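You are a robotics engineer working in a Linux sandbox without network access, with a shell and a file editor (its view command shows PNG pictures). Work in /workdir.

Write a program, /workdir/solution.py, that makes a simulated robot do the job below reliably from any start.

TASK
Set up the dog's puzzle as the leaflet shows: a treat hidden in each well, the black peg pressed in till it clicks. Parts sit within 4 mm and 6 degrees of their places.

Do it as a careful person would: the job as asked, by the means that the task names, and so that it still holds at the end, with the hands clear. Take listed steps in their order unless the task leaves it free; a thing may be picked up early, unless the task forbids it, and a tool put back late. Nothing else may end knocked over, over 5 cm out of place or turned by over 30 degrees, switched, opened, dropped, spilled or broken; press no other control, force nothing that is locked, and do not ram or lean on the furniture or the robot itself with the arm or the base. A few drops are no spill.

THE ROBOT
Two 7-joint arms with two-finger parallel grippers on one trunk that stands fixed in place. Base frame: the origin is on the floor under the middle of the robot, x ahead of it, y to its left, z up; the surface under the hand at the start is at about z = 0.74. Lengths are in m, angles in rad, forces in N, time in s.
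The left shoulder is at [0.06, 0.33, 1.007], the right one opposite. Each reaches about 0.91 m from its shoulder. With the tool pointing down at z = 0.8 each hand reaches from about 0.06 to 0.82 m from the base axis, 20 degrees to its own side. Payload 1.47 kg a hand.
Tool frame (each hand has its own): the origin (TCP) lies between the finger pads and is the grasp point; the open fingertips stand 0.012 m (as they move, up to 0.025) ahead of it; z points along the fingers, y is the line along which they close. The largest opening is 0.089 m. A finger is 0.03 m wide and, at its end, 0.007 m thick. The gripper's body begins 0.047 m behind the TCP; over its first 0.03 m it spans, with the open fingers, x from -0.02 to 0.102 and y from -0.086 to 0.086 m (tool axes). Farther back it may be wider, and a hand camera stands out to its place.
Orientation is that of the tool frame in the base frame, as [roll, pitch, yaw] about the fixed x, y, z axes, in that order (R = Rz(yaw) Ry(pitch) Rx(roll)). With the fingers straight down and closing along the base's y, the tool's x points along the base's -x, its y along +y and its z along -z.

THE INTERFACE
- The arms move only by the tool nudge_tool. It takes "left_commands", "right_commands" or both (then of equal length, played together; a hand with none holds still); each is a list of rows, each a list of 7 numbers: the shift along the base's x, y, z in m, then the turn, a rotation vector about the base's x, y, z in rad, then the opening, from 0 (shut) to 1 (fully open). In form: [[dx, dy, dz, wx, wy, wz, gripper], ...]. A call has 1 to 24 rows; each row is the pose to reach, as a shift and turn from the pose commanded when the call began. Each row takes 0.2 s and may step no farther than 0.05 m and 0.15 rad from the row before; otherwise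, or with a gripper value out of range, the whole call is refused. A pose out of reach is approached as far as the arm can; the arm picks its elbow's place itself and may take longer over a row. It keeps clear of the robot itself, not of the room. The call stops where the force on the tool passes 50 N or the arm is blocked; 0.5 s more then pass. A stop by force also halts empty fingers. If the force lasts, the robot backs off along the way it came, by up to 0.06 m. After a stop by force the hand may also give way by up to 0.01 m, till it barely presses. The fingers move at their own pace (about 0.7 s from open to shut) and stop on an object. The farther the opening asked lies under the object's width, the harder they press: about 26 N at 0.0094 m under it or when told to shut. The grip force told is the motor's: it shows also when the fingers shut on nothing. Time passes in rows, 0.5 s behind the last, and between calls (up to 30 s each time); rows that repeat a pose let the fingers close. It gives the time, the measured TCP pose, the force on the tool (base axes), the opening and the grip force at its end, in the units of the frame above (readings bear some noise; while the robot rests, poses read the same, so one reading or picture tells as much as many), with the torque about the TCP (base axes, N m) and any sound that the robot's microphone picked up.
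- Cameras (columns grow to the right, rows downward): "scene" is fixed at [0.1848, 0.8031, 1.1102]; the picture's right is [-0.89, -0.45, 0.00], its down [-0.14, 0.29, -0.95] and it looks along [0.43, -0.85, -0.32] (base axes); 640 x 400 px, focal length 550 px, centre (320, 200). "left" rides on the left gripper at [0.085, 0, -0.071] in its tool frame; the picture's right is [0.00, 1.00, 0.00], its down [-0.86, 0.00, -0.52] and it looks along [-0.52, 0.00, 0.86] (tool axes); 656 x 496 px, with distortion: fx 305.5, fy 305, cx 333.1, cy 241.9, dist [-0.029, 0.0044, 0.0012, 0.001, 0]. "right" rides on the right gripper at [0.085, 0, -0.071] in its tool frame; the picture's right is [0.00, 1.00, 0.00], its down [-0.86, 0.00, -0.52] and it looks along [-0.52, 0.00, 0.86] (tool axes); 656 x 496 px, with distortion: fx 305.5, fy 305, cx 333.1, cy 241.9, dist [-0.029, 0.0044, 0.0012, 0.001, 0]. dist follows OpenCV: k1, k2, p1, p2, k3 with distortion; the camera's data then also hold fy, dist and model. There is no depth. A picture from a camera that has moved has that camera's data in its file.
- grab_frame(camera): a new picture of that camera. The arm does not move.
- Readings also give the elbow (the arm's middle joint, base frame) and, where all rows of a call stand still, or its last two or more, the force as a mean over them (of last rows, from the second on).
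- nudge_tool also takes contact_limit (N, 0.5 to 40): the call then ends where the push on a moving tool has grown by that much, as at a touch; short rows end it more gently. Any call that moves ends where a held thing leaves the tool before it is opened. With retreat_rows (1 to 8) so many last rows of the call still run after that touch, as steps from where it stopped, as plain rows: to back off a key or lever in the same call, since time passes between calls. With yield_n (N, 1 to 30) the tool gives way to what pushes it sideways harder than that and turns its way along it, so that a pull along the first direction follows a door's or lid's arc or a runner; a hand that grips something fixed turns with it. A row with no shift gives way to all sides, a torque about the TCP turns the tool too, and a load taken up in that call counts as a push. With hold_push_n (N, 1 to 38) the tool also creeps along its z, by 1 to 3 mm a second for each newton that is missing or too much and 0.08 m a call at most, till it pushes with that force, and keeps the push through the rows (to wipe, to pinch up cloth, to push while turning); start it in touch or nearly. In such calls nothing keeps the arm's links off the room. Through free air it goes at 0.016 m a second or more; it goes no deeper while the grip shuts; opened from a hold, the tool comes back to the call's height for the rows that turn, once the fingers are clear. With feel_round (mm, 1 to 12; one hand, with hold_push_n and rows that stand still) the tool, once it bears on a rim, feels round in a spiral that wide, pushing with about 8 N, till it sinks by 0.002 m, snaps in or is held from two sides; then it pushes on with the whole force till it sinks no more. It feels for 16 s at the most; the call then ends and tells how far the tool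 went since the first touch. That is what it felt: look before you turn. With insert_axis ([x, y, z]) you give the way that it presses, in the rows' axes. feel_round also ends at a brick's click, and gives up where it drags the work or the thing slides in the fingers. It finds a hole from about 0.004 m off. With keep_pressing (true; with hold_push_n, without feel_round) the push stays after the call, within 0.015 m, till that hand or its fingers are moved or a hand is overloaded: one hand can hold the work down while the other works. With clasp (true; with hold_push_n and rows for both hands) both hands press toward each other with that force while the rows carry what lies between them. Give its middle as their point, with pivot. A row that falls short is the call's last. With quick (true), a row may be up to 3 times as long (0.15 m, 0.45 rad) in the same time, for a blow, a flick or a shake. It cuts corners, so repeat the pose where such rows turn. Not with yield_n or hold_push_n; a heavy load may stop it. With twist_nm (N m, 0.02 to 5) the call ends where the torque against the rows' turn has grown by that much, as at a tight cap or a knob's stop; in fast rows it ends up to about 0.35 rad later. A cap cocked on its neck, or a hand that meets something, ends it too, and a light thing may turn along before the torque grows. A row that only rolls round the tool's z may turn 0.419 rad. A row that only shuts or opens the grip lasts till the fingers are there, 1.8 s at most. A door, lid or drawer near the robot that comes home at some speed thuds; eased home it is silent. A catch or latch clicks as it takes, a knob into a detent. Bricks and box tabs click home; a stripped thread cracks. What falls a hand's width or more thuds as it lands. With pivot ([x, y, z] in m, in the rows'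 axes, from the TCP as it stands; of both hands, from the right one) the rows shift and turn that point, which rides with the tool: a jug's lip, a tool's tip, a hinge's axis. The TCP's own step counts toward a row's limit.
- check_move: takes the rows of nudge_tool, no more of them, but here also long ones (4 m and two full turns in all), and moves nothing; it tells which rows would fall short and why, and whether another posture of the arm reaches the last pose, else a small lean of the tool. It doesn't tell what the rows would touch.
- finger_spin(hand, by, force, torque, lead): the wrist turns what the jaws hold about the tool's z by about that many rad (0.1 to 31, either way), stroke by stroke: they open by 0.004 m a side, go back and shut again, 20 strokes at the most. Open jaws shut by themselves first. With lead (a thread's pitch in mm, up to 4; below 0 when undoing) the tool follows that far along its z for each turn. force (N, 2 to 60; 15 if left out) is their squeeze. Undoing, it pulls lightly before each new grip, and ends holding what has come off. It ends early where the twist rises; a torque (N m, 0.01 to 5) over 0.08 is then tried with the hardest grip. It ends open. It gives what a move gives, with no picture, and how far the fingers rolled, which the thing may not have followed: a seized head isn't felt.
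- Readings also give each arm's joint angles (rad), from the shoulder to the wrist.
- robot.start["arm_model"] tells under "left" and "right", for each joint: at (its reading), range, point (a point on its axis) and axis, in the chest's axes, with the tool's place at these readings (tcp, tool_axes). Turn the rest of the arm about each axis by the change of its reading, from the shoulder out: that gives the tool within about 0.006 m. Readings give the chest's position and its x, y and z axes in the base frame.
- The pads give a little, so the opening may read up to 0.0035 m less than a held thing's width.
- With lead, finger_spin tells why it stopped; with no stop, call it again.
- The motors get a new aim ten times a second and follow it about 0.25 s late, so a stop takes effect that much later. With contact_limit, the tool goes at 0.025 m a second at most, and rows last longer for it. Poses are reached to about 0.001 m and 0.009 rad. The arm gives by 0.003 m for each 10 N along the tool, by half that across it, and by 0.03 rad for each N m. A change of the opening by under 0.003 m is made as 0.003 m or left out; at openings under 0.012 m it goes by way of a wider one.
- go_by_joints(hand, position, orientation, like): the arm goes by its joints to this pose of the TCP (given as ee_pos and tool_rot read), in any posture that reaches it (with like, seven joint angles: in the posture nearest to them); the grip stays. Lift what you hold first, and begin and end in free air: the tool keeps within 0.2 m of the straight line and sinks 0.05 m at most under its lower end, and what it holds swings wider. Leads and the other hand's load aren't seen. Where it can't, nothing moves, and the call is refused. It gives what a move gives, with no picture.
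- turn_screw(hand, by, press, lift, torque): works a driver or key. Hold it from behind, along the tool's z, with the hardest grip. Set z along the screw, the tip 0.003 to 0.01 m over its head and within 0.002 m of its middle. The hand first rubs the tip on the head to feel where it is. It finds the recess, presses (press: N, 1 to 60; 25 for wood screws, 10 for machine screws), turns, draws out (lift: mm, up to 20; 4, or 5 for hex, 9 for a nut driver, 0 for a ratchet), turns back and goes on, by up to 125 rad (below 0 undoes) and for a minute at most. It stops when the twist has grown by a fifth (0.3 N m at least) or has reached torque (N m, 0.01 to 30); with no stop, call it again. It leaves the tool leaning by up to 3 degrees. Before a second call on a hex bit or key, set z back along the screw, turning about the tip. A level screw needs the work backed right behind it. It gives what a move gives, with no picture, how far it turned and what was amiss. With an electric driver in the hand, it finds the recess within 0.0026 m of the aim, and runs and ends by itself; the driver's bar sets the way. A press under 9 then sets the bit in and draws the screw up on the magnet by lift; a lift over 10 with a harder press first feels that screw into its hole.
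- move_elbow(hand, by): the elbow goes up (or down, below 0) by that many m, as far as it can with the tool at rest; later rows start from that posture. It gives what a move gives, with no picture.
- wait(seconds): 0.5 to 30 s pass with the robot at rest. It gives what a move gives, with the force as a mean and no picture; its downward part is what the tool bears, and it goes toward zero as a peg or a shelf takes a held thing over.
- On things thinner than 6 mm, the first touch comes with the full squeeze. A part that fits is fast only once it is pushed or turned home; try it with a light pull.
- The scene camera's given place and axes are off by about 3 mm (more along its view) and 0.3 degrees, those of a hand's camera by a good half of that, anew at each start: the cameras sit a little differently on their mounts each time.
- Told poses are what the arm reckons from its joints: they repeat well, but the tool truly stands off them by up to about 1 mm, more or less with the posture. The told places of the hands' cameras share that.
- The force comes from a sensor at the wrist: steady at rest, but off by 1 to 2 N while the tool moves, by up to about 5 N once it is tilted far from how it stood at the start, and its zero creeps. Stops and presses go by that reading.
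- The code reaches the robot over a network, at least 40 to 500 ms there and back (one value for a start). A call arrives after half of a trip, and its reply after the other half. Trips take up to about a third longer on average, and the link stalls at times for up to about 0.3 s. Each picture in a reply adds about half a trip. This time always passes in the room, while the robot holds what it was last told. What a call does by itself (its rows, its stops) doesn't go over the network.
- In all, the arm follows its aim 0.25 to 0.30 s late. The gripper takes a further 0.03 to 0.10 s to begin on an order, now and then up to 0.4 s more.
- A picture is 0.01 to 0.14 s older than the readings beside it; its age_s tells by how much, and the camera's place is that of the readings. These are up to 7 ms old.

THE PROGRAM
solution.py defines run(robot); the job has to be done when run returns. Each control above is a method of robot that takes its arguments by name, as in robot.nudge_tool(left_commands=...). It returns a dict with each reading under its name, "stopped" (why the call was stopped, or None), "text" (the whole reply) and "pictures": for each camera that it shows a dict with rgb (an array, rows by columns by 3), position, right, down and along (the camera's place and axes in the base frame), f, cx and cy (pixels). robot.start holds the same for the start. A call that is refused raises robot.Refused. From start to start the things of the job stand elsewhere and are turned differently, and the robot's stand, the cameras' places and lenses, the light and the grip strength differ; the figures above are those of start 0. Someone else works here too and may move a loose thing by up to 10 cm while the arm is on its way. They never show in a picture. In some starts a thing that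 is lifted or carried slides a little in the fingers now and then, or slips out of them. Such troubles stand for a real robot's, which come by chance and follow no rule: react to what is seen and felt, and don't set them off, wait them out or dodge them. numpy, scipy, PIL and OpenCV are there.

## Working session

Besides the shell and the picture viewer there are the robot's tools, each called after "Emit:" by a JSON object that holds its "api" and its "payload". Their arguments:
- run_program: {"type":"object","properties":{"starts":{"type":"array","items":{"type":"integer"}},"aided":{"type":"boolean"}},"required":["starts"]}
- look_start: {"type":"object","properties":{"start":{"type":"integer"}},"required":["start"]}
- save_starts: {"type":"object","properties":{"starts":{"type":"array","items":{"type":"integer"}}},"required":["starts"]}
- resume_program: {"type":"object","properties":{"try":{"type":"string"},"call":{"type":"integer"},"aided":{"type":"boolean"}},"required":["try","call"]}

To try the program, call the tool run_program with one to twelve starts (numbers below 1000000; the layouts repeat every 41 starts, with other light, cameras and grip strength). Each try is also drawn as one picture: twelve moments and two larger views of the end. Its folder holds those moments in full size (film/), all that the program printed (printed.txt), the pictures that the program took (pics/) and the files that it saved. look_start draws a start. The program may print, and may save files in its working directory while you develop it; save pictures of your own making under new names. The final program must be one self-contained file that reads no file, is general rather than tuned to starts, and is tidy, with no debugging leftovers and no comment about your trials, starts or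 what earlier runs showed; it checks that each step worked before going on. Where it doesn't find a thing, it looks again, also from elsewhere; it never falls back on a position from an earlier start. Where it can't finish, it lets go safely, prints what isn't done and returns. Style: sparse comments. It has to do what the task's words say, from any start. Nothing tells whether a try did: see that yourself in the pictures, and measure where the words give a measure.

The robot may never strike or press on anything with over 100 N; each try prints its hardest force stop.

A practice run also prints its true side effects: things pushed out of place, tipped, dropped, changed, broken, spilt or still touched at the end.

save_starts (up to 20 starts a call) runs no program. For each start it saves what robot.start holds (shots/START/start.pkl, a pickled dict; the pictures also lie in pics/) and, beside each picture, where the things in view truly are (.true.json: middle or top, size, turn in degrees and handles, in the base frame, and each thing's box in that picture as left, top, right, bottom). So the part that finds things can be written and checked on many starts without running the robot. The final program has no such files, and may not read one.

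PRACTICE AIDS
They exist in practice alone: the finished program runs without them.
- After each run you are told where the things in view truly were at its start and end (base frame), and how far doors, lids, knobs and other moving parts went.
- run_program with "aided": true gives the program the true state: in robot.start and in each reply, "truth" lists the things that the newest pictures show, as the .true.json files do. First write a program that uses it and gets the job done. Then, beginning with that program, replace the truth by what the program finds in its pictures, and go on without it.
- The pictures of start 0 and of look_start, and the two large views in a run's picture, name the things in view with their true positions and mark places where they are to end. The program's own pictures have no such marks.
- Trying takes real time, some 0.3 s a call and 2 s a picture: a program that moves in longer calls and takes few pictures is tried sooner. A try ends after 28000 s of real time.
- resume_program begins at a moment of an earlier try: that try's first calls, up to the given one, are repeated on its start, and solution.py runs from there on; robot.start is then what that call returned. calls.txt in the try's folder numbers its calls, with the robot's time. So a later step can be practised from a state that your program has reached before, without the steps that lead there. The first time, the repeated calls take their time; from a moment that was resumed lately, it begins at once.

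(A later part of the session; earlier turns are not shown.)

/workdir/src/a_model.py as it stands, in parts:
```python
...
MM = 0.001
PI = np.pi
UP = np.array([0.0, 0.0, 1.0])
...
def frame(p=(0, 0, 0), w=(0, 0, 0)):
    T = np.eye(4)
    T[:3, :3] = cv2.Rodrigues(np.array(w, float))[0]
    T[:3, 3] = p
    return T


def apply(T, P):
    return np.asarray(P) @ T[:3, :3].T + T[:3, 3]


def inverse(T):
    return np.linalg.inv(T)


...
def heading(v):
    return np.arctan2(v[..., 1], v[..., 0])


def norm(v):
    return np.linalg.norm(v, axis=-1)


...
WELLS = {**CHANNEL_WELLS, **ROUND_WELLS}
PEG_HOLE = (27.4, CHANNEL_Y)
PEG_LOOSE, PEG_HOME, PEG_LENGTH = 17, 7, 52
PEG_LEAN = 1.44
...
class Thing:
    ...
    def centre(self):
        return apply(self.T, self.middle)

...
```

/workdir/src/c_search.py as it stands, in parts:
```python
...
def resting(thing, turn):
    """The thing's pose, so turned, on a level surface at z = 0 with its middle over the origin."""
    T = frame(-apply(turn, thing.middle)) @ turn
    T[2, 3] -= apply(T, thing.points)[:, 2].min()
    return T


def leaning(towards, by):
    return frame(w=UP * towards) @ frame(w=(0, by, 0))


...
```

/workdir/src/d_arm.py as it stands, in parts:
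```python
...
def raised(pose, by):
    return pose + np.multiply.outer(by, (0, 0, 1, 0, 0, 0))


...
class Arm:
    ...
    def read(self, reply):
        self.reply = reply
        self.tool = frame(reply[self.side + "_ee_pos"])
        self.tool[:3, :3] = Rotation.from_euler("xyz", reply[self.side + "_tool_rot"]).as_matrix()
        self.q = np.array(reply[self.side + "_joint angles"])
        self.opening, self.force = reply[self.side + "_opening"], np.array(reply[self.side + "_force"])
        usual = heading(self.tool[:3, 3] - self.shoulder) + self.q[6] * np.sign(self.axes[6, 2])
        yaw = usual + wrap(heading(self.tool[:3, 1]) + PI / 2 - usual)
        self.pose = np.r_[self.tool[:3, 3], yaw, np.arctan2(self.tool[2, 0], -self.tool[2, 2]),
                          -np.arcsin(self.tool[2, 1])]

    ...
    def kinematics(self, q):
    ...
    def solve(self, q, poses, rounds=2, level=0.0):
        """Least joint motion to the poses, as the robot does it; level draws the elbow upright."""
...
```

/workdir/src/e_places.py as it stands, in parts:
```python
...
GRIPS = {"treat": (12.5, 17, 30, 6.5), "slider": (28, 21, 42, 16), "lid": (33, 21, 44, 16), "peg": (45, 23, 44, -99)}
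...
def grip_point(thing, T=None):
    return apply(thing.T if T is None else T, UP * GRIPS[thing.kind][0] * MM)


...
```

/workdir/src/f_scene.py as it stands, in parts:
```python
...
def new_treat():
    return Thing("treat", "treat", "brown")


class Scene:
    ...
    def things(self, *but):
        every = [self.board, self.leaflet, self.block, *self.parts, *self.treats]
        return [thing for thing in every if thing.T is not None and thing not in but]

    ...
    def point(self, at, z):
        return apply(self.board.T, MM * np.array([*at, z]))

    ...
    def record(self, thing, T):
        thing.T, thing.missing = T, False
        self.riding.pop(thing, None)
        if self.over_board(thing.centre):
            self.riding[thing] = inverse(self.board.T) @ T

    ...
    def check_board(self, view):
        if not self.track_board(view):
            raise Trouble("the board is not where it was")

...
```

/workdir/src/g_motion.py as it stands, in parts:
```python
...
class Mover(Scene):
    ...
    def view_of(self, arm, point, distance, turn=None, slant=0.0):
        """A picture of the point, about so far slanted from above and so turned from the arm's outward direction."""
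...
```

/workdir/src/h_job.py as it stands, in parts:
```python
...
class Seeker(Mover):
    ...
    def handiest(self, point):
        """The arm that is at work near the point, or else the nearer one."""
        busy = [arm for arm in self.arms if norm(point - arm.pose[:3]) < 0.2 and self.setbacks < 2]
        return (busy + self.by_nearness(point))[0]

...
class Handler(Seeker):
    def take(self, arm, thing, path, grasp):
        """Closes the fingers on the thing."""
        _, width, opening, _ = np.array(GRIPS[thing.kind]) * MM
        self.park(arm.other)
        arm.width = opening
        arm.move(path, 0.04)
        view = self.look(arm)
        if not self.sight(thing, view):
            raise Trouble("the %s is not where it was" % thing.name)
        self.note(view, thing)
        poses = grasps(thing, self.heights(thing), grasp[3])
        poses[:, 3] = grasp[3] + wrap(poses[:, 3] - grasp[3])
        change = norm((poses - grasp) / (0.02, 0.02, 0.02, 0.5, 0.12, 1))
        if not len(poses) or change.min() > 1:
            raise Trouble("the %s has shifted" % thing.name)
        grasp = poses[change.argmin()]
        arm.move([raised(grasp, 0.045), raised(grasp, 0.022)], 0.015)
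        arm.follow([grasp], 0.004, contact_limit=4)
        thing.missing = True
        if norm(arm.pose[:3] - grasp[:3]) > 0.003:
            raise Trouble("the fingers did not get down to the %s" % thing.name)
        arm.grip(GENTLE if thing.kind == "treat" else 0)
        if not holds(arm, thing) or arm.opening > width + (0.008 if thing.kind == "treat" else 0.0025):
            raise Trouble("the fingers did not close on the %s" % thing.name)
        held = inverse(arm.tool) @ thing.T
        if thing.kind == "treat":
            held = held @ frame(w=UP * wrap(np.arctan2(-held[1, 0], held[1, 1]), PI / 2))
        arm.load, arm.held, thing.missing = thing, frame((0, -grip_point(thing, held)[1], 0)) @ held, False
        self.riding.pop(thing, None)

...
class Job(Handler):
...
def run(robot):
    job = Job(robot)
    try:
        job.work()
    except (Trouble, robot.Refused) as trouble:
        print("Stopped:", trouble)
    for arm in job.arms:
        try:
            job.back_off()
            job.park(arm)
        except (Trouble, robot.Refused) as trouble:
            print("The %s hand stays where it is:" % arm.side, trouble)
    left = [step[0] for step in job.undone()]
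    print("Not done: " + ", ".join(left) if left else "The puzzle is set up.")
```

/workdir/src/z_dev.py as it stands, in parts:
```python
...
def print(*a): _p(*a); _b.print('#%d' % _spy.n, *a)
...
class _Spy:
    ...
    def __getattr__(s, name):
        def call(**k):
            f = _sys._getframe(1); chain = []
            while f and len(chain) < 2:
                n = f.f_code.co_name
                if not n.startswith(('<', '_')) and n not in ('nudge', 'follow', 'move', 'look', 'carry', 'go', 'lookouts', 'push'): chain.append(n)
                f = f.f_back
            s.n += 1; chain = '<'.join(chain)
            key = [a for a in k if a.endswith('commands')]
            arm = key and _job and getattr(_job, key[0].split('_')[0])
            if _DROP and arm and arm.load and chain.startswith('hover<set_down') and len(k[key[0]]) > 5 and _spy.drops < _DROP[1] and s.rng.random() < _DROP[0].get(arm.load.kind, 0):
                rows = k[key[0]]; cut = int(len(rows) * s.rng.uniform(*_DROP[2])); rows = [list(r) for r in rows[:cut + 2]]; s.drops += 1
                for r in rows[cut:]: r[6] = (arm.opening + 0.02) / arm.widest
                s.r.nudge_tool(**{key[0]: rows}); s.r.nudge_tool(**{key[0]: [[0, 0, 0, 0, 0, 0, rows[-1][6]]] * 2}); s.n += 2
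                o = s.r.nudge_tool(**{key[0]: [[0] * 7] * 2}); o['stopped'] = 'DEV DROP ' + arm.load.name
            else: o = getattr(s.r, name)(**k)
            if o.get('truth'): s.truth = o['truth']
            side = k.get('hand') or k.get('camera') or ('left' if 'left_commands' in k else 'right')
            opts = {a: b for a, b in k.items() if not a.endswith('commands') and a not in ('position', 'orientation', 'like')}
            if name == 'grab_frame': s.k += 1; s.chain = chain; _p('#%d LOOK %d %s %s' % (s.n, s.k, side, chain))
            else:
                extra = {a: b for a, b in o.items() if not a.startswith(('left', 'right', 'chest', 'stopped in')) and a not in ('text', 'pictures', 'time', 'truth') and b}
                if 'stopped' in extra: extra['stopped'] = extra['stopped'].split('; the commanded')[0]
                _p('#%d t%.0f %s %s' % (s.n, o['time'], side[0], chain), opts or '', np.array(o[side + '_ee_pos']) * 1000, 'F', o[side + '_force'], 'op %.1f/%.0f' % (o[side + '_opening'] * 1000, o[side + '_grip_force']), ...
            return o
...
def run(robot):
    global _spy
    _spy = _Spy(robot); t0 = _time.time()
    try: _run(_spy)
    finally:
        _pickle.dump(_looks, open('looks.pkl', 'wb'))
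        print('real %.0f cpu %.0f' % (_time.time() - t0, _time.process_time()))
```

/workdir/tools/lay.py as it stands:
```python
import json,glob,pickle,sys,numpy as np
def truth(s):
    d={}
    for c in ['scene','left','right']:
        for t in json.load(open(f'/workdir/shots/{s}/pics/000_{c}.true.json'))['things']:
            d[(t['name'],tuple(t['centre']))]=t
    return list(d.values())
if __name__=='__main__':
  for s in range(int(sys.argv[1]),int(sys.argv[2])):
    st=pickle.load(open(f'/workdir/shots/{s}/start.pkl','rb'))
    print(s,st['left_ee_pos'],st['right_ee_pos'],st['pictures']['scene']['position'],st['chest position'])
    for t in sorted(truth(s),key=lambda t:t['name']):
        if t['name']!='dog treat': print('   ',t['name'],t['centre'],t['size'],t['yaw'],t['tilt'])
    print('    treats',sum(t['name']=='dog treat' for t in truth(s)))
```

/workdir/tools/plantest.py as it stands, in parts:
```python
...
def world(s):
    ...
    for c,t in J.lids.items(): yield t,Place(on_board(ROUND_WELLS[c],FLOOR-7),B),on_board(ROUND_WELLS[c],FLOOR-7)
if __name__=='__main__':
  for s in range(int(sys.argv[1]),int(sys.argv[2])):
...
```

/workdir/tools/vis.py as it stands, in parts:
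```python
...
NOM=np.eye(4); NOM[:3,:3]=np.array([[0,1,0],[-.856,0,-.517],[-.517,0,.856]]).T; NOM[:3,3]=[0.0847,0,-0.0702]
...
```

```bash
cd /workdir/tools; cat > sim.py <<'E'
"""Kinematic dry run of the whole job with perfect perception."""
import os; os.environ['OMP_NUM_THREADS']=os.environ['OPENBLAS_NUM_THREADS']='1'
import vis
from vis import *
from plantest import world, truth
import pickle,time,io,contextlib
cv2.setNumThreads(1)
class Stub:
    def __init__(s,arm): s.T=arm.tool@NOM; s.tool=arm.tool; s.told=s.T
    def remount(s,m): pass
class Bot:
    Refused=RuntimeError
    def __init__(s,st): s.start=st; s.state={k:v for k,v in st.items() if k.startswith(('left','right'))}; s.n=0; s.bad=[]; s.t=0
    def put(s,a,q,T):
        s.state[a.side+'_joint angles']=q.tolist(); s.state[a.side+'_ee_pos']=T[:3,3].tolist(); s.state[a.side+'_tool_rot']=Rotation.from_matrix(T[:3,:3]).as_euler('xyz').tolist()
    def nudge_tool(s,**k):
        side='left' if 'left_commands' in k else 'right'; a=getattr(s.job,side); q=a.q[None]; s.n+=1; stopped=None
        for r in k[side+'_commands']:
            T=frame(a.aim[:3,3]+r[:3]); T[:3,:3]=frame(w=r[3:6])[:3,:3]@a.aim[:3,:3]; s.t+=.2
            pose=np.r_[T[:3,3],heading(T[:3,1])+PI/2,np.arctan2(T[2,0],-T[2,2]),-np.arcsin(T[2,1])]
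            q=a.solve(q,pose[None],3)
            if (q[0]<a.range[:,0]).any() or (q[0]>a.range[:,1]).any() or norm(a.kinematics(q)[0][0]-T[:3,3])>.004:
                s.bad.append((s.n,side,q[0].round(2))); q=np.clip(q,*a.range.T)
        s.put(a,q[0],T); w=r[6]*a.widest; s.t+=1
        was=s.state[side+'_opening']
        near=[t for t in s.job.things() if t.kind in GRIPS and norm(grip_point(t)-T[:3,3])<.03]
        if a.load: w=max(w,was)
        elif near and was>.025: w=max(w,GRIPS[near[0].kind][1]*MM)
        s.state[side+'_opening']=w
        return dict(s.state,stopped=stopped,heard='snap')
    def go_by_joints(s,hand,position,orientation,like):
        a=getattr(s.job,hand); T=frame(position); T[:3,:3]=Rotation.from_euler('xyz',orientation).as_matrix()
        pose=np.r_[T[:3,3],heading(T[:3,1])+PI/2,np.arctan2(T[2,0],-T[2,2]),-np.arcsin(T[2,1])]
        s.put(a,a.solve(np.array(like)[None],pose[None],8)[0],T); s.t+=2; return dict(s.state,stopped=None)
def scatter(J,rng):
    J.board.T=frame((rng.uniform(.44,.63),rng.uniform(-.18,.03),.74),UP*rng.uniform(-PI,PI))
    J.leaflet.T=frame((rng.uniform(.83,.88),rng.uniform(-.1,0),.74))
    J.block.T=frame((.707,-.323,.74)); taken=[(J.block.T[:2,3],.036)]
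    def free(p,r):
        b=abs(apply(inverse(J.board.T),np.r_[p,.74])[:2])-(.15,.095)
        return norm(np.maximum(b,0))>r+.02 and all(norm(p-c)>r+s+.015 for c,s in taken) and not (p[0]>J.leaflet.T[0,3]-r-.03 and abs(p[1]-J.leaflet.T[1,3])<.21+r+.02)
    def draw(lo,hi,r):
        while True:
            p=rng.uniform(lo,hi)
            if free(p,r): taken.append((p,r)); return p
    D=frame((*draw((.62,.15),(.74,.31),.08),.744),UP*rng.uniform(-2,-1.3))
    for t,(x,y) in zip(J.treats,[(x,y) for x in (-.045,0,.045) for y in (-.023,.023)]): t.T=D@frame((x,y,0),UP*rng.uniform(-.4,.4))
    for t in J.lids.values(): t.T=frame((*draw((.40,.05),(.93,.5),.028),.74))
    for t in J.sliders.values(): t.T=frame((*draw((.38,-.5),(.87,-.08),.038),.74),UP*rng.uniform(-PI,PI))
    J.peg.T=frame((*draw((.42,-.5),(.81,0),.03),.74))@resting(J.peg,leaning(rng.uniform(-PI,PI),PEG_LEAN))
class Dry(Job):
    def look(s,arm): return Stub(arm)
    def track_board(s,v): return True
    seek_board=track_board
    def note(s,v,but=None): pass
    def sight(s,t,v,spread=None):
        s.record(t,t.T)
        if t not in s.asked and t not in s.riding and s.rng.random()<s.chance: s.asked.add(t); t.missing=True; return False
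        return True
    def sight_load(s,a,v): pass
    def holds_treat(s,v,c): return any(norm(t.centre[:2]-s.point(WELLS[c],0)[:2])<.01 for t in s.treats)
    def lid_shows(s,v,l): return True
    def count_treats(s):
        for t in s.treats: t.missing=False
    def locate(s,t):
        s.true=t.T; Job.locate(s,t)
    def measure(s,t,T,views): s.record(t,T); return True
    def peg_in_hole(s):
        p=s.point(PEG_HOLE,PEG_LOOSE+PEG_LENGTH); s.view_of(s.handiest(p),p,.15); return norm(s.peg.centre[:2]-p[:2])<.01
    def plan(s,t,places,arms=None):
        r=Job.plan(s,t,places,arms)
        if not arms: s.notes.append(t.kind[0]+('%s%.1f'%(r[1].side[0].upper(),r[0]) if r[1] else 'XX'))
        return r
def dry(seed,chance=0.3):
    s=seed%20; W=world(s); bot=Bot(W.robot.start); J=Dry(bot); bot.job=J; J.rng=np.random.default_rng(seed); J.asked=set(); J.chance=chance; J.notes=[]
    for a,b in zip([J.board,J.leaflet,J.block,*J.parts],[W.board,W.leaflet,W.block,*W.parts]): a.T=b.T; a.score=1
    J.treats=W.treats
    if seed>=20 or any(t.T is None for t in J.parts) or len(J.treats)!=6:
        J.treats=[new_treat() for _ in range(6)]; scatter(J,J.rng)
    J.views=[Stub(a) for a in J.arms]
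    vis.calibrate=lambda b,v:(np.zeros(6),1); vis.spot_leaflet=lambda v:None; vis.spot=lambda t,*a:[(1,J.true)]
    return J
def play(seed):
    import importlib; keep=vis.spot,vis.spot_leaflet
    t0=time.process_time(); J=dry(seed); out=io.StringIO(); bot=J.robot
    follow=Arm.follow
    def soft(a,path,step=.03,**o):
        if o.get('contact_limit')==3: path=[raised(a.pose,-.028)]
        return follow(a,path,step,**o)
    Arm.follow=soft; vis.Job_=vis.Job; vis.Job=lambda r:J
    try:
        with contextlib.redirect_stdout(out): vis.run(bot)
    finally: Arm.follow=follow; vis.Job=vis.Job_; vis.spot,vis.spot_leaflet=keep
    lines=[l for l in out.getvalue().splitlines() if 'not where it was' not in l and 'is set up' not in l]
    return '%d %s n%d cpu%.0f %s %s'%(seed,' '.join(J.notes),bot.n,time.process_time()-t0,bot.bad[:2] or '',lines[:3]+lines[-1:] if len(lines)>4 else lines or '')
Dry.__mro__
if __name__=='__main__':
    from multiprocessing import Pool
    seeds=eval(sys.argv[1])
    for o in Pool(2).imap(play,seeds): print(o,flush=True)
E
sed -i 's/    def locate(s,t):\n//' sim.py; python - <<'E'
s=open('/workdir/tools/sim.py').read()
s=s.replace("s.true=t.T; Job.locate(s,t)","s.true=t.T; Seeker.locate(s,t)").replace("r=Job.plan(s,","r=Mover.plan(s,")
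open('/workdir/tools/sim.py','w').write(s)
E
timeout 550 python sim.py "[10,5,7,0]" 2>&1 | cut -c1-400
```

```text
10 tL2.4 tL1.1 tL0.8 tL1.6 sR1.2 sXX sR6.4 sL0.7 sL0.7 sL1.1 sL1.4 sL1.1 sL1.3 sL1.4 n68 cpu15 [(57, 'right', array([-2.97, -2.15,  0.18,  1.49,  2.53,  2.52, -1.46])), (57, 'right', array([-2.96, -2.13,  0.22,  1.46,  2.5 ,  2.52, -1.35]))] ['Trying again: the right hand found no way', 'Trying again: the right hand found no way', 'Trying again: the right hand found no way', 'Not done: green slide
5  n6 cpu4 [(6, 'right', array([-2.38, -2.17,  0.27,  1.76,  2.32,  2.9 , -0.59])), (6, 'right', array([-2.38, -2.16,  0.28,  1.76,  2.31,  2.89, -0.6 ]))] ['Trying again: the right hand found no way', 'Trying again: the right hand found no way', 'Trying again: the right hand found no way', 'Not done: treats in the channel, green slider, orange slider, purple slider, peg, treats in the ringed well
7 tL1.9 tL1.0 tL1.4 sR0.8 sR0.7 sR1.3 sR0.7 pXX pL7.4 pXX pR7.2 pL5.9 tL0.6 tL0.8 tL0.8 lL0.7 lL0.7 lR0.2 lL2.8 lL0.3 n223 cpu66  
0 tL1.8 tL1.3 tL0.8 tL1.6 tL1.3 sR0.9 sR0.8 sR0.7 sR1.4 pXX pXX pXX pXX pXX pXX pXX pXX n139 cpu196  ['Trying again: there is no way to bring the peg', 'Trying again: there is no way to bring the peg', 'Trying again: there is no way to bring the peg', 'Not done: peg, treats in the ringed wells, blue lid, yellow lid, red lid']
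```

```bash
cd /workdir; ls; wc -l src/*.py tools/*; cat tools/build.sh; cat src/a_model.py
```

```text
old
pics
runs
shots
solution.py
src
start0
tools
view
   162 src/a_model.py
   191 src/b_vision.py
   172 src/c_search.py
   223 src/d_arm.py
   101 src/e_places.py
   201 src/f_scene.py
   131 src/g_motion.py
   464 src/h_job.py
   105 src/z_dev.py
    36 tools/base.py
     4 tools/build.sh
    31 tools/caltest.py
    36 tools/cam.py
    34 tools/dims.py
     3 tools/ed.py
    28 tools/kin.py
    14 tools/lay.py
    44 tools/plantest.py
    30 tools/runs.py
    59 tools/shapefit.py
     6 tools/show.py
   100 tools/sim.py
    16 tools/spottest.py
    14 tools/t1.py
    16 tools/t2.py
    29 tools/t3.py
    21 tools/t4.py
    24 tools/t5.py
    11 tools/t6.py
    29 tools/t7.py
    22 tools/t8.py
    25 tools/vis.py
  2382 total
#!/bin/bash
cd /workdir
if [ "$1" = final ]; then cat src/[a-y]_*.py > solution.py; else cat src/[a-z]_*.py > solution.py; fi
python -m py_compile solution.py && wc -l solution.py; rm -rf __pycache__
"""Sets up the dog puzzle in the leaflet's order: treats, sliders, peg, treats, lids."""
import cv2
import numpy as np
from scipy.spatial.transform import Rotation

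MM = 0.001
PI = np.pi
UP = np.array([0.0, 0.0, 1.0])
TABLE_Z = 0.74
CAMERA = np.array([0.085, 0.0, -0.071])
CAMERA_PITCH = 0.544


class Trouble(Exception):
    """A step did not work out."""


# ---------------------------------------------------------------- geometry

def frame(p=(0, 0, 0), w=(0, 0, 0)):
    T = np.eye(4)
    T[:3, :3] = cv2.Rodrigues(np.array(w, float))[0]
    T[:3, 3] = p
    return T


def apply(T, P):
    return np.asarray(P) @ T[:3, :3].T + T[:3, 3]


def inverse(T):
    return np.linalg.inv(T)


def wrap(angle, period=2 * PI):
    return (angle + period / 2) % period - period / 2


def heading(v):
    return np.arctan2(v[..., 1], v[..., 0])


def norm(v):
    return np.linalg.norm(v, axis=-1)


def lean(T):
    return np.arccos(np.clip(T[2, 2], -1, 1))


def levelled(T):
    return frame((T[0, 3], T[1, 3], TABLE_Z), UP * heading(T[:3, 0]))


def tool_axes(pose):
    """Axes of a pose (x, y, z, yaw, tilt, roll): the camera faces yaw, the fingers swing to it by tilt."""
    (c, ct, cr), (s, st, sr) = (np.moveaxis(f(pose[..., 3:, None]), -2, 0) for f in (np.cos, np.sin))
    ahead, left = np.concatenate([ct, 0 * ct, st], -1), np.concatenate([-sr * st, -cr, sr * ct], -1)
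    return np.stack([c * ahead - s * left, s * ahead + c * left, np.concatenate([cr * st, -sr, -cr * ct], -1)], -2)


def tool_frame(pose):
    T = frame(pose[:3])
    T[:3, :3] = tool_axes(np.asarray(pose))
    return T


# ---------------------------------------------------------------- shapes, as convex pieces given in mm

def lathe(*profile, at=(0, 0), sides=36):
    a = np.arange(sides) * 2 * PI / sides
    return MM * np.vstack([np.c_[at[0] + r * np.cos(a), at[1] + r * np.sin(a), 0 * a + z] for r, z in profile])


def box(xs, ys, zs, cuts=2):
    return MM * np.array([(x, y, z) for x in np.linspace(*xs, cuts) for y in ys for z in zs], float)


def plate(half_x, half_y, corner, zs):
    a = np.arange(4)[:, None] * PI / 2 + np.linspace(0, PI / 2, 4)
    middles = np.array([(1, 1), (-1, 1), (-1, -1), (1, -1)]) * (half_x - corner, half_y - corner)
    rim = (middles[:, None] + corner * np.stack([np.cos(a), np.sin(a)], -1)).reshape(-1, 2)
    return MM * np.vstack([np.c_[rim, np.full(len(rim), z)] for z in zs])


def fingertip(opening):
    """How far the fingertips stand ahead of the TCP; they swing on 55 mm links."""
    return np.sqrt(0.055 ** 2 - (opening / 2 - 0.009) ** 2) - 0.030


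def finger_pieces(opening):
    w, t = opening / 2 / MM, fingertip(opening) / MM
    one = [box((-15, 15), (w, w + 7), (t - 34, t)),
           box((-10, 10), (w + 1, w + 14), (t - 55, t - 13)),
           np.vstack([box((-15, 15), (w + 4, w + 20), (t - 55, t - 39)), box((-15, 15), (10, 28), (-80, -76))]),
           np.vstack([box((-8, 8), (w + 15, w + 38), (t - 60, t - 52)), box((-8, 8), (27, 43), (-95, -85))])]
    return one + [piece * (1, -1, 1) for piece in one]


FLOOR = 32
CHANNEL_Y = 45
CHANNEL_WELLS = {"green": (-110, CHANNEL_Y), "orange": (-59, CHANNEL_Y), "purple": (-8, CHANNEL_Y)}
ROUND_WELLS = {"blue": (95, -50), "yellow": (0, -50), "red": (-95, -50)}
WELLS = {**CHANNEL_WELLS, **ROUND_WELLS}
PEG_HOLE = (27.4, CHANNEL_Y)
PEG_LOOSE, PEG_HOME, PEG_LENGTH = 17, 7, 52
PEG_LEAN = 1.44
TOPPLED_LEAN = 2.12
DISH_FLOOR = 4
WELL_FLOOR = 7
TREAT_HEIGHT = 16
BAY = (105, CHANNEL_Y)
SLAB = np.vstack([plate(150, 95, 5, (0, FLOOR)), box((-140, 140), (-95, 95), (0, FLOOR), 15)])
RAILS = [box((-147, 145), (3, 16), (FLOOR, 41), 15), box((-147, 145), (74, 87), (FLOOR, 41), 15),
         box((-147, 60), (3, 24), (41, 46), 11), box((-147, 60), (66, 87), (41, 46), 11),
         box((-147, -136.5), (3, 87), (FLOOR, 46))]

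SHAPES = {
    "board": [SLAB] + RAILS,
    "slider": [plate(25, 28, 4.5, (0, 7)), lathe((7.7, 7), (7.7, 20)),
               lathe((7.7, 20), (10.4, 24), (10.4, 32), (8.3, 34))],
    "lid": [lathe((16.5, 0), (16.5, 7)), lathe((26, 7), (26, 12)), lathe((8, 12), (8, 25)),
            lathe((8, 25), (10.5, 29), (10.5, 37), (9, 39))],
    "peg": [lathe((5, 0), (6.5, 1.7), (6.5, 37)), lathe((6.5, 36.5), (11.7, 39), (11.7, 50.7), (10.7, 52))],
    "treat": [np.vstack([plate(6.7, 6.7, 0.2, (0, 16)), plate(8, 8, 1.5, (0.5, 15.5)), plate(8.5, 8.5, 2, (2, 14))])],
    "block": [plate(25, 25, 2, (0, 18))],
    "leaflet": [MM * np.array([(0.5 * s, y, 0.87 * s) for s in np.linspace(0, 300, 9) for y in (-210, 210)])],
}

# Outlines of the board: colour, whether it lies inside (1) or outside (-1), and pieces.
BOARD_OUTLINES = [("timber", 1, SHAPES["board"]), ("brown", 1, RAILS)] + [
    (colour, side, [lathe((r, FLOOR), at=at, sides=60)])
    for colour, at in ROUND_WELLS.items() for side, r in ((1, 34), (-1, 28))]


def ring_pieces(at):
    inner, outer = (lathe((r, FLOOR), at=at, sides=16) for r in (29.5, 34))
    return [np.array([inner[i - 1], inner[i], outer[i], outer[i - 1]]) for i in range(16)]


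# Hue and its half range in degrees, least and most saturation.
COLOURS = {"red": (1, 10, 0.38, 2), "orange": (22, 9, 0.66, 2), "yellow": (49, 8, 0.44, 2),
           "green": (124, 36, 0.19, 2), "blue": (221, 20, 0.24, 2), "purple": (278, 34, 0.19, 2),
           "brown": (17, 12, 0.24, 0.72), "timber": (28, 20, 0.19, 0.7)}


class Thing:
    def __init__(self, name, kind, colour):
        self.name, self.kind, self.colour = name, kind, colour
        self.pieces = SHAPES[kind]
        self.outlines = BOARD_OUTLINES if kind == "board" else [(colour, 1, self.pieces)]
        self.points = np.vstack(self.pieces)
        self.middle = (self.points.min(0) + self.points.max(0)) / 2
        self.T, self.score, self.missing = None, 0.0, False

    @property
    def centre(self):
        return apply(self.T, self.middle)

    def solid(self, T=None):
        return [apply(self.T if T is None else T, piece) for piece in self.pieces]
```

```bash
cd /workdir; cat src/d_arm.py src/e_places.py
```

```text
# ---------------------------------------------------------------- room to move

def grid(xs, ys, zs, counts):
    axes = [np.linspace(*span, n) for span, n in zip((xs, ys, zs), counts)]
    return MM * np.stack(np.meshgrid(*axes), -1).reshape(-1, 3)


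HAND_POINTS = np.vstack([grid((-24, 24), (-50, 50), (-45, -45), (3, 5, 1)),
                         grid((-55, -55), (-25, 25), (-116, -72), (1, 3, 3)),
                         grid((72, 108), (-20, 20), (-95, -57), (3, 3, 2)),
                         lathe((40, -135), (45, -190), (50, -240), sides=10)])


def finger_points(opening):
    """Points on the fingers' ends, and on their linkage."""
    w, t = opening / 2 / MM, fingertip(opening) / MM
    tips = np.vstack([grid((-15, 15), (w, w + 7), (t, t), (7, 3, 1)),
                      grid((-15, 15), (w, w + 7), (t - 30, t - 5), (2, 2, 6)),
                      grid((-10, 10), (w + 14, w + 14), (t - 35, t - 7), (3, 1, 4))])
    links = np.vstack([grid((-15, 15), (w + 18, w + 18), (t - 43, t - 43), (2, 1, 1)),
                       grid((-7, 7), (w + 42, w + 42), (t - 58, t - 58), (2, 1, 1))])
    return [np.vstack([P, P * (1, -1, 1)]) for P in (tips, links)]


class Heights:
    """Height maps of everything on the table: true to size, and with a safety margin."""
    CELL, ORIGIN, SIZE = 0.0015, np.array([-0.3, -0.95]), (1000, 1270)

    def __init__(self, things):
        self.fine = np.full(self.SIZE, TABLE_Z, np.float32)
        pieces = []
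        for thing in things:
            if thing.kind == "leaflet":
                pieces += [apply(thing.T, box((0.5 * s - 8, 190), (-216, 216), (0, 0.87 * s + 9)))
                           for s in range(0, 301, 10)]
            else:
                pieces += thing.solid()
        pieces += [box((1070, 1300), (-1000, 1000), (0, 3000)), box((-300, 1300), (-1000, -720), (0, 3000))]
        for piece in sorted(pieces, key=lambda P: P[:, 2].max()):
            corners = np.round((piece[:, 1::-1] - self.ORIGIN[::-1]) / self.CELL * 8).astype(np.int32)
            cv2.fillConvexPoly(self.fine, cv2.convexHull(corners), float(piece[:, 2].max()), cv2.LINE_8, 3)
        self.wide = cv2.dilate(self.fine, cv2.getStructuringElement(cv2.MORPH_ELLIPSE, (15, 15)))

    def under(self, P, wide=False):
        i = np.clip(np.round((P[..., :2] - self.ORIGIN) / self.CELL).astype(int), 0, np.array(self.SIZE) - 1)
        return (self.wide if wide else self.fine)[i[..., 0], i[..., 1]]

    def gap(self, P, wide=False):
        return (P[..., 2] - self.under(P, wide)).min(-1)


def line(a, b, count):
    """Poses from just after a up to b, for whole batches: (n, count, 6)."""
    a, b = np.broadcast_arrays(np.atleast_2d(a), np.atleast_2d(b))
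    return a[:, None] + (b - a)[:, None] * (np.arange(1, count + 1) / count)[:, None]


def raised(pose, by):
    return pose + np.multiply.outer(by, (0, 0, 1, 0, 0, 0))


# ---------------------------------------------------------------- one arm

class Arm:
    def __init__(self, robot, side):
        self.robot, self.side = robot, side
        model, chest = robot.start["arm_model"][side], np.array(robot.start["chest position"])
        self.zero, self.range = np.array(model["at"]), np.array(model["range"])
        self.points, self.tcp = np.array(model["point"]) + chest, np.array(model["tcp"]) + chest
        self.axes = np.array(model["axis"]) / norm(np.array(model["axis"]))[:, None]
        self.tool_axes = np.array(model["tool_axes"]).T
        self.skew = np.cross(np.eye(3), self.axes[:, None])
        self.shoulder = self.points[0]
        self.mount, self.grey, self.other = np.zeros(6), None, None
        self.widest = robot.start[side + "_opening"]
        self.width = self.widest
        self.read(robot.start)
        self.aim, self.parked_q = self.tool, self.q
        self.load, self.held = None, None

    def read(self, reply):
        self.reply = reply
        self.tool = frame(reply[self.side + "_ee_pos"])
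        self.tool[:3, :3] = Rotation.from_euler("xyz", reply[self.side + "_tool_rot"]).as_matrix()
        self.q = np.array(reply[self.side + "_joint angles"])
        self.opening, self.force = reply[self.side + "_opening"], np.array(reply[self.side + "_force"])
        usual = heading(self.tool[:3, 3] - self.shoulder) + self.q[6] * np.sign(self.axes[6, 2])
        yaw = usual + wrap(heading(self.tool[:3, 1]) + PI / 2 - usual)
        self.pose = np.r_[self.tool[:3, 3], yaw, np.arctan2(self.tool[2, 0], -self.tool[2, 2]),
                          -np.arcsin(self.tool[2, 1])]

    def unwound(self, poses):
        """The same poses, with the yaw at which the wrist is least wound up."""
        poses = np.array(poses, float)
        outward = heading(poses[..., :3] - self.shoulder)
        poses[..., 3] = outward + wrap(poses[..., 3] - outward)
        return poses

    def kinematics(self, q):
        R, t = np.tile(np.eye(3), (len(q), 1, 1)), np.zeros((len(q), 3))
        points, axes = [], []
        for angle, point, axis, K in zip((q - self.zero).T, self.points, self.axes, self.skew):
            points.append(R @ point + t)
            axes.append(R @ axis)
            R = R @ (np.eye(3) + np.sin(angle)[:, None, None] * K + (1 - np.cos(angle))[:, None, None] * (K @ K))
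            t = points[-1] - R @ point
        return R @ self.tcp + t, R @ self.tool_axes, np.stack(points, 1), np.stack(axes, 1)

    def solve(self, q, poses, rounds=2, level=0.0):
        """Least joint motion to the poses, as the robot does it; level draws the elbow upright."""
        goal = tool_axes(poses)
        for _ in range(rounds):
            p, R, points, axes = self.kinematics(q)
            miss = np.c_[poses[:, :3] - p, np.cross(R, goal, axis=1).sum(2) / 2]
            J = np.concatenate([np.cross(axes, p[:, None] - points), axes], 2)
            pull = np.zeros_like(q)
            pull[:, 2] = -level * q[:, 2]
            wanted = (miss - (pull[:, None] @ J)[:, 0])[..., None]
            step = J @ np.linalg.solve(J.transpose(0, 2, 1) @ J + 1e-5 * np.eye(6), wanted)
            q = q + np.clip(pull + step[..., 0], -0.5, 0.5)
        return q

    def skeleton(self, q):
        p, _, points, _ = self.kinematics(q)
        elbow, wrist, flange = points[:, 3], points[:, 4], points[:, 6]
        return np.stack([elbow, (2 * elbow + wrist) / 3, (elbow + 2 * wrist) / 3, wrist,
                         (wrist + flange) / 2, flange, (flange + p) / 2, p], 1)

    def rehearse(self, q, paths, heights, opening):
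        """Cost of each path of a batch (infinite where it can't be done), and the joints at its end."""
        q = np.array(np.broadcast_to(q, (len(paths), 7)))
        cost, strain = np.zeros(len(paths)), np.zeros(len(paths))
        tips, links = finger_points(opening)
        bulk = np.vstack([links, HAND_POINTS])
        neighbour = self.other.skeleton(self.other.parked_q[None])[0]

        def margins(q):
            return np.c_[q[:, 5] - 0.2, q[:, 3] - 0.56, 2.98 - q[:, 3],
                         np.minimum(q - self.range[:, 0], self.range[:, 1] - q)[:, [0, 1, 2, 4, 6]] - 0.1]

        least = np.minimum(margins(q) - 0.03, 0)
        for k in range(paths.shape[1]):
            live = np.flatnonzero(np.isfinite(cost))
            if not len(live):
                break
            poses, before = paths[live, k], q[live]
            q[live] = now = self.solve(before, poses)
            bones, axes = self.skeleton(now), tool_axes(poses).transpose(0, 2, 1)
            fine, coarse = poses[:, None, :3] + tips @ axes, poses[:, None, :3] + bulk @ axes
            room = margins(now)
            ok = ((room > least[live]).all(1) & (norm(bones[:, -1] - poses[:, :3]) < 0.003)
                  & (heights.gap(fine) > 0.0008) & (heights.gap(coarse, True) > 0.008)
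                  & (heights.gap(bones[:, :4], True) > 0.08)
                  & (norm(bones[:, :, None] - neighbour).min((1, 2)) > 0.2))
            tight = np.maximum(1 - room / (0.3, 0.3, 0.2, 0.3, 0.3, 0.3, 0.3, 0.6), 0).sum(1)
            tight += 0.5 * (heights.gap(fine, True) < 0) + 0.5 * (heights.gap(coarse, True) < 0.02)
            strain[live] = np.maximum(strain[live], tight)
            cost[live] += np.where(ok, 0.1 * abs(now - before) @ (1, 1, 2, 1, 2, 1, 1), np.inf)
        return cost + strain, q

    def nudge(self, tools, **options):
        turn = self.aim[:3, :3].T
        rows = [[*(T[:3, 3] - self.aim[:3, 3]), *Rotation.from_matrix(T[:3, :3] @ turn).as_rotvec(),
                 self.width / self.widest] for T in tools]
        reply = self.robot.nudge_tool(**{self.side + "_commands": np.array(rows).tolist()}, **options)
        self.read(reply)
        self.other.read(reply)
        slack = inverse(tools[-1]) @ self.tool
        turned = Rotation.from_matrix(slack[:3, :3]).as_rotvec()
        arrived = not reply["stopped"] and norm(slack[:3, 3]) < 0.004 and norm(turned) < 0.03
        self.aim = tools[-1] @ frame(0.3 * slack[:3, 3], 0.3 * turned) if arrived else self.tool
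        return arrived

    def follow(self, path, step=0.03, **options):
        """Moves through the poses; tells whether the tool got to the last."""
        path = np.vstack([self.pose, path])
        legs = np.diff(path, axis=0)
        along = np.r_[0, np.cumsum(np.maximum(norm(legs[:, :3]) / step, norm(legs[:, 3:]) / 0.125) + 1e-9)]
        marks = np.linspace(0, along[-1], int(np.ceil(along[-1])) + 1)[1:]
        tools = [tool_frame(pose) for pose in np.stack([np.interp(marks, along, column) for column in path.T], 1)]
        tools.append(tools[-1])
        chunks = np.array_split(np.array(tools), -(-len(tools) // 24))
        return all(self.nudge(chunk, **options) for chunk in chunks)

    def move(self, path, step=0.03, **options):
        if not self.follow(path, step, **options):
            raise Trouble("the %s hand was held up" % self.side)

    def rise(self, by):
        """Goes straight up, slowly at first."""
        self.follow([raised(self.pose, by)], 0.012)

    def grip(self, width):
        self.width = min(width, self.widest)
        self.nudge([self.aim] * 2)

    def push(self, force, rows, **options):
        """Bears straight down for a while; tells whether that made a sound."""
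        self.nudge([self.aim] * rows, hold_push_n=force, insert_axis=[0, 0, -1], **options)
        self.aim = self.tool
        return bool(self.reply.get("heard"))

    def look(self, reply=None):
        picture = (reply or self.robot.grab_frame(camera=self.side))["pictures"][self.side]
        view = View(picture, self.tool, self.opening, self.mount, self.grey)
        self.grey = view.grey
        return view

    def straighten(self):
        """Brings the elbow back upright if it has drifted to a side."""
        if abs(self.q[2]) < 0.45:
            return
        like = self.solve(self.q[None], self.pose[None], 30, 0.3)[0]
        if abs(like[2]) < 0.3 and like[5] > 0.3 and abs(like[6]) < 2.9:
            try:
                self.read(self.robot.go_by_joints(
                    hand=self.side, position=self.reply[self.side + "_ee_pos"],
                    orientation=self.reply[self.side + "_tool_rot"], like=like.tolist()))
                self.aim = self.tool
            except self.robot.Refused:
                pass



# ---------------------------------------------------------------- grasps and places

CARRY = 0.08
# Per kind, in mm: the grip point's height on the thing, its width there, the opening to come with,
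# and the height on the thing that the fingers must stay above.
GRIPS = {"treat": (12.5, 17, 30, 6.5), "slider": (28, 21, 42, 16), "lid": (33, 21, 44, 16), "peg": (45, 23, 44, -99)}
GENTLE = 0.0125     # the opening to ask for on a treat, which is brittle
TILTS = (0, 0.18, 0.35, 0.5, 0.62, 0.74, 0.84, 0.93)


def grip_point(thing, T=None):
    return apply(thing.T if T is None else T, UP * GRIPS[thing.kind][0] * MM)


def grasps(thing, heights, yaw=0.0):
    """Tool poses that take the thing by its knob, head or upper half."""
    if thing.kind == "treat":
        square = heading(thing.T[:3, 0]) + np.arange(4) * PI / 2
        poses = deepest(thing, heights, square, TILTS[:4])
        for askew in (0, 0.2, 0.4, 0.6, 0.78):
            if not len(poses):
                poses = np.vstack([deepest(thing, heights, np.r_[square - askew, square + askew], TILTS[:3], aside)
                                   for aside in MM * np.array([0, -4, 4, -8, 8, -11, 11])])
        return poses
    if lean(thing.T) < 0.1:
        return deepest(thing, heights, yaw + np.arange(24) * PI / 12, TILTS)
    return deepest(thing, heights, heading(thing.T[:3, 2]) + np.array([0, PI]), TILTS + (-0.18, -0.35, -0.5))


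def deepest(thing, heights, yaws, tilts, aside=0.0):
    """For each yaw and tilt the deepest grasp that there is room for, if any."""
    _, width, opening, floor = np.array(GRIPS[thing.kind]) * MM
    poses = np.array([[(0, 0, 0, yaw, tilt, 0)] * 12 for tilt in tilts for yaw in yaws], float)
    axes, tilt = tool_axes(poses), poses[..., 4]
    inward = np.linspace(0.012, 0.001, 12) + 0 * tilt
    on_pad = np.stack([aside - np.clip(0.02 * tilt, -0.008, 0.008), 0 * tilt, fingertip(width) - inward], -1)
    poses[..., :3] = grip_point(thing) - (axes @ on_pad[..., None])[..., 0]
    tips = poses[..., None, :3] + np.vstack([finger_points(w)[0] for w in (width, opening)]) @ axes.swapaxes(-1, -2)
    own = apply(inverse(thing.T), tips)
    room = (heights.gap(tips) > 0.002) & ((own[..., 2] > floor) | (norm(own[..., :2]) > 0.04)).all(-1)
    return poses[np.arange(len(poses)), room.argmax(1)][room.any(1)]


class Place:
    """A pose to set a thing down in, given in the board's frame or else the base's."""

    def __init__(self, T, board=None, period=None, cost=0.0):
        self.T, self.board, self.period, self.cost = T, board, period, cost

    def pose(self):
        return self.board.T @ self.T if self.board else self.T

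    def tools(self, thing, held, near=None):
        """Tool poses that put the thing there, or the one nearest to a yaw; held is its pose in the tool's frame."""
        T, axis = self.pose(), held[:3, 2]
        level = np.array([0, 0, 0, 0, np.arctan2(axis[0], -axis[2]), -np.arcsin(axis[1])])
        if lean(T) > 0.1:
            yaws, tilts = heading(T[:3, 2]) + np.array([0, PI]), wrap(level[4] + lean(T) * np.array([-1, 1]))
        elif self.period:
            yaws = heading(T[:3, 0]) - heading(tool_axes(level) @ held[:3, 0]) + np.arange(0, 6.2, self.period)
            tilts = level[4]
        else:
            yaws, tilts = (near or 0) + np.arange(18) * PI / 9, level[4]
        poses = np.tile(level, (len(yaws), 1))
        poses[:, 3], poses[:, 4] = (near or 0) + wrap(yaws - (near or 0)), tilts
        poses[:, :3] = T[:3, 3] - tool_axes(poses) @ held[:3, 3]
        if not self.board:
            poses[:, 2] = TABLE_Z - lowest(thing, held, poses)
        return poses if near is None else poses[abs(poses[:, 3] - near).argmin()]


def lowest(thing, held, poses):
    """Height of the held thing's lowest point over the TCP."""
    return (tool_axes(poses)[..., 2, :] @ apply(held, thing.points).T).min(-1)


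def on_board(at, z):
    return frame(MM * np.array([*at, z]))


# The sliders end a little deeper than their wells' middles, which leaves the peg room.
SLIDER_HOMES = {c: on_board((x, CHANNEL_Y), FLOOR) for c, x in zip(CHANNEL_WELLS, (-110.3, -59.6, -8.8))}
LID_HOMES = {c: on_board(at, FLOOR - 7) for c, at in ROUND_WELLS.items()}
# A treat is let go where the fingers stay clear of the board and of the channel's lips.
TREAT_DROPS = {c: on_board(at, FLOOR + (3 if c in CHANNEL_WELLS else -3)) for c, at in WELLS.items()}


def cruise(start, ends, height):
    """Paths that rise to the height, cross over and come down to the ends."""
    start, ends = np.broadcast_arrays(np.atleast_2d(start), np.atleast_2d(ends))
    a, b = (raised(pose, np.maximum(height - pose[:, 2], 0)) for pose in (start, ends))
    return np.concatenate([line(start, a, 2), line(a, b, 18), line(b, ends, 3)], 1)


def ease_tilt(paths, share):
    """The same crossings with less tilt in their middle, which spares the wrist."""
    paths = paths.copy()
    paths[:, 2:20, 4] *= 1 - share * np.sin(np.arange(1, 19) * PI / 18) ** 2
    return paths
```

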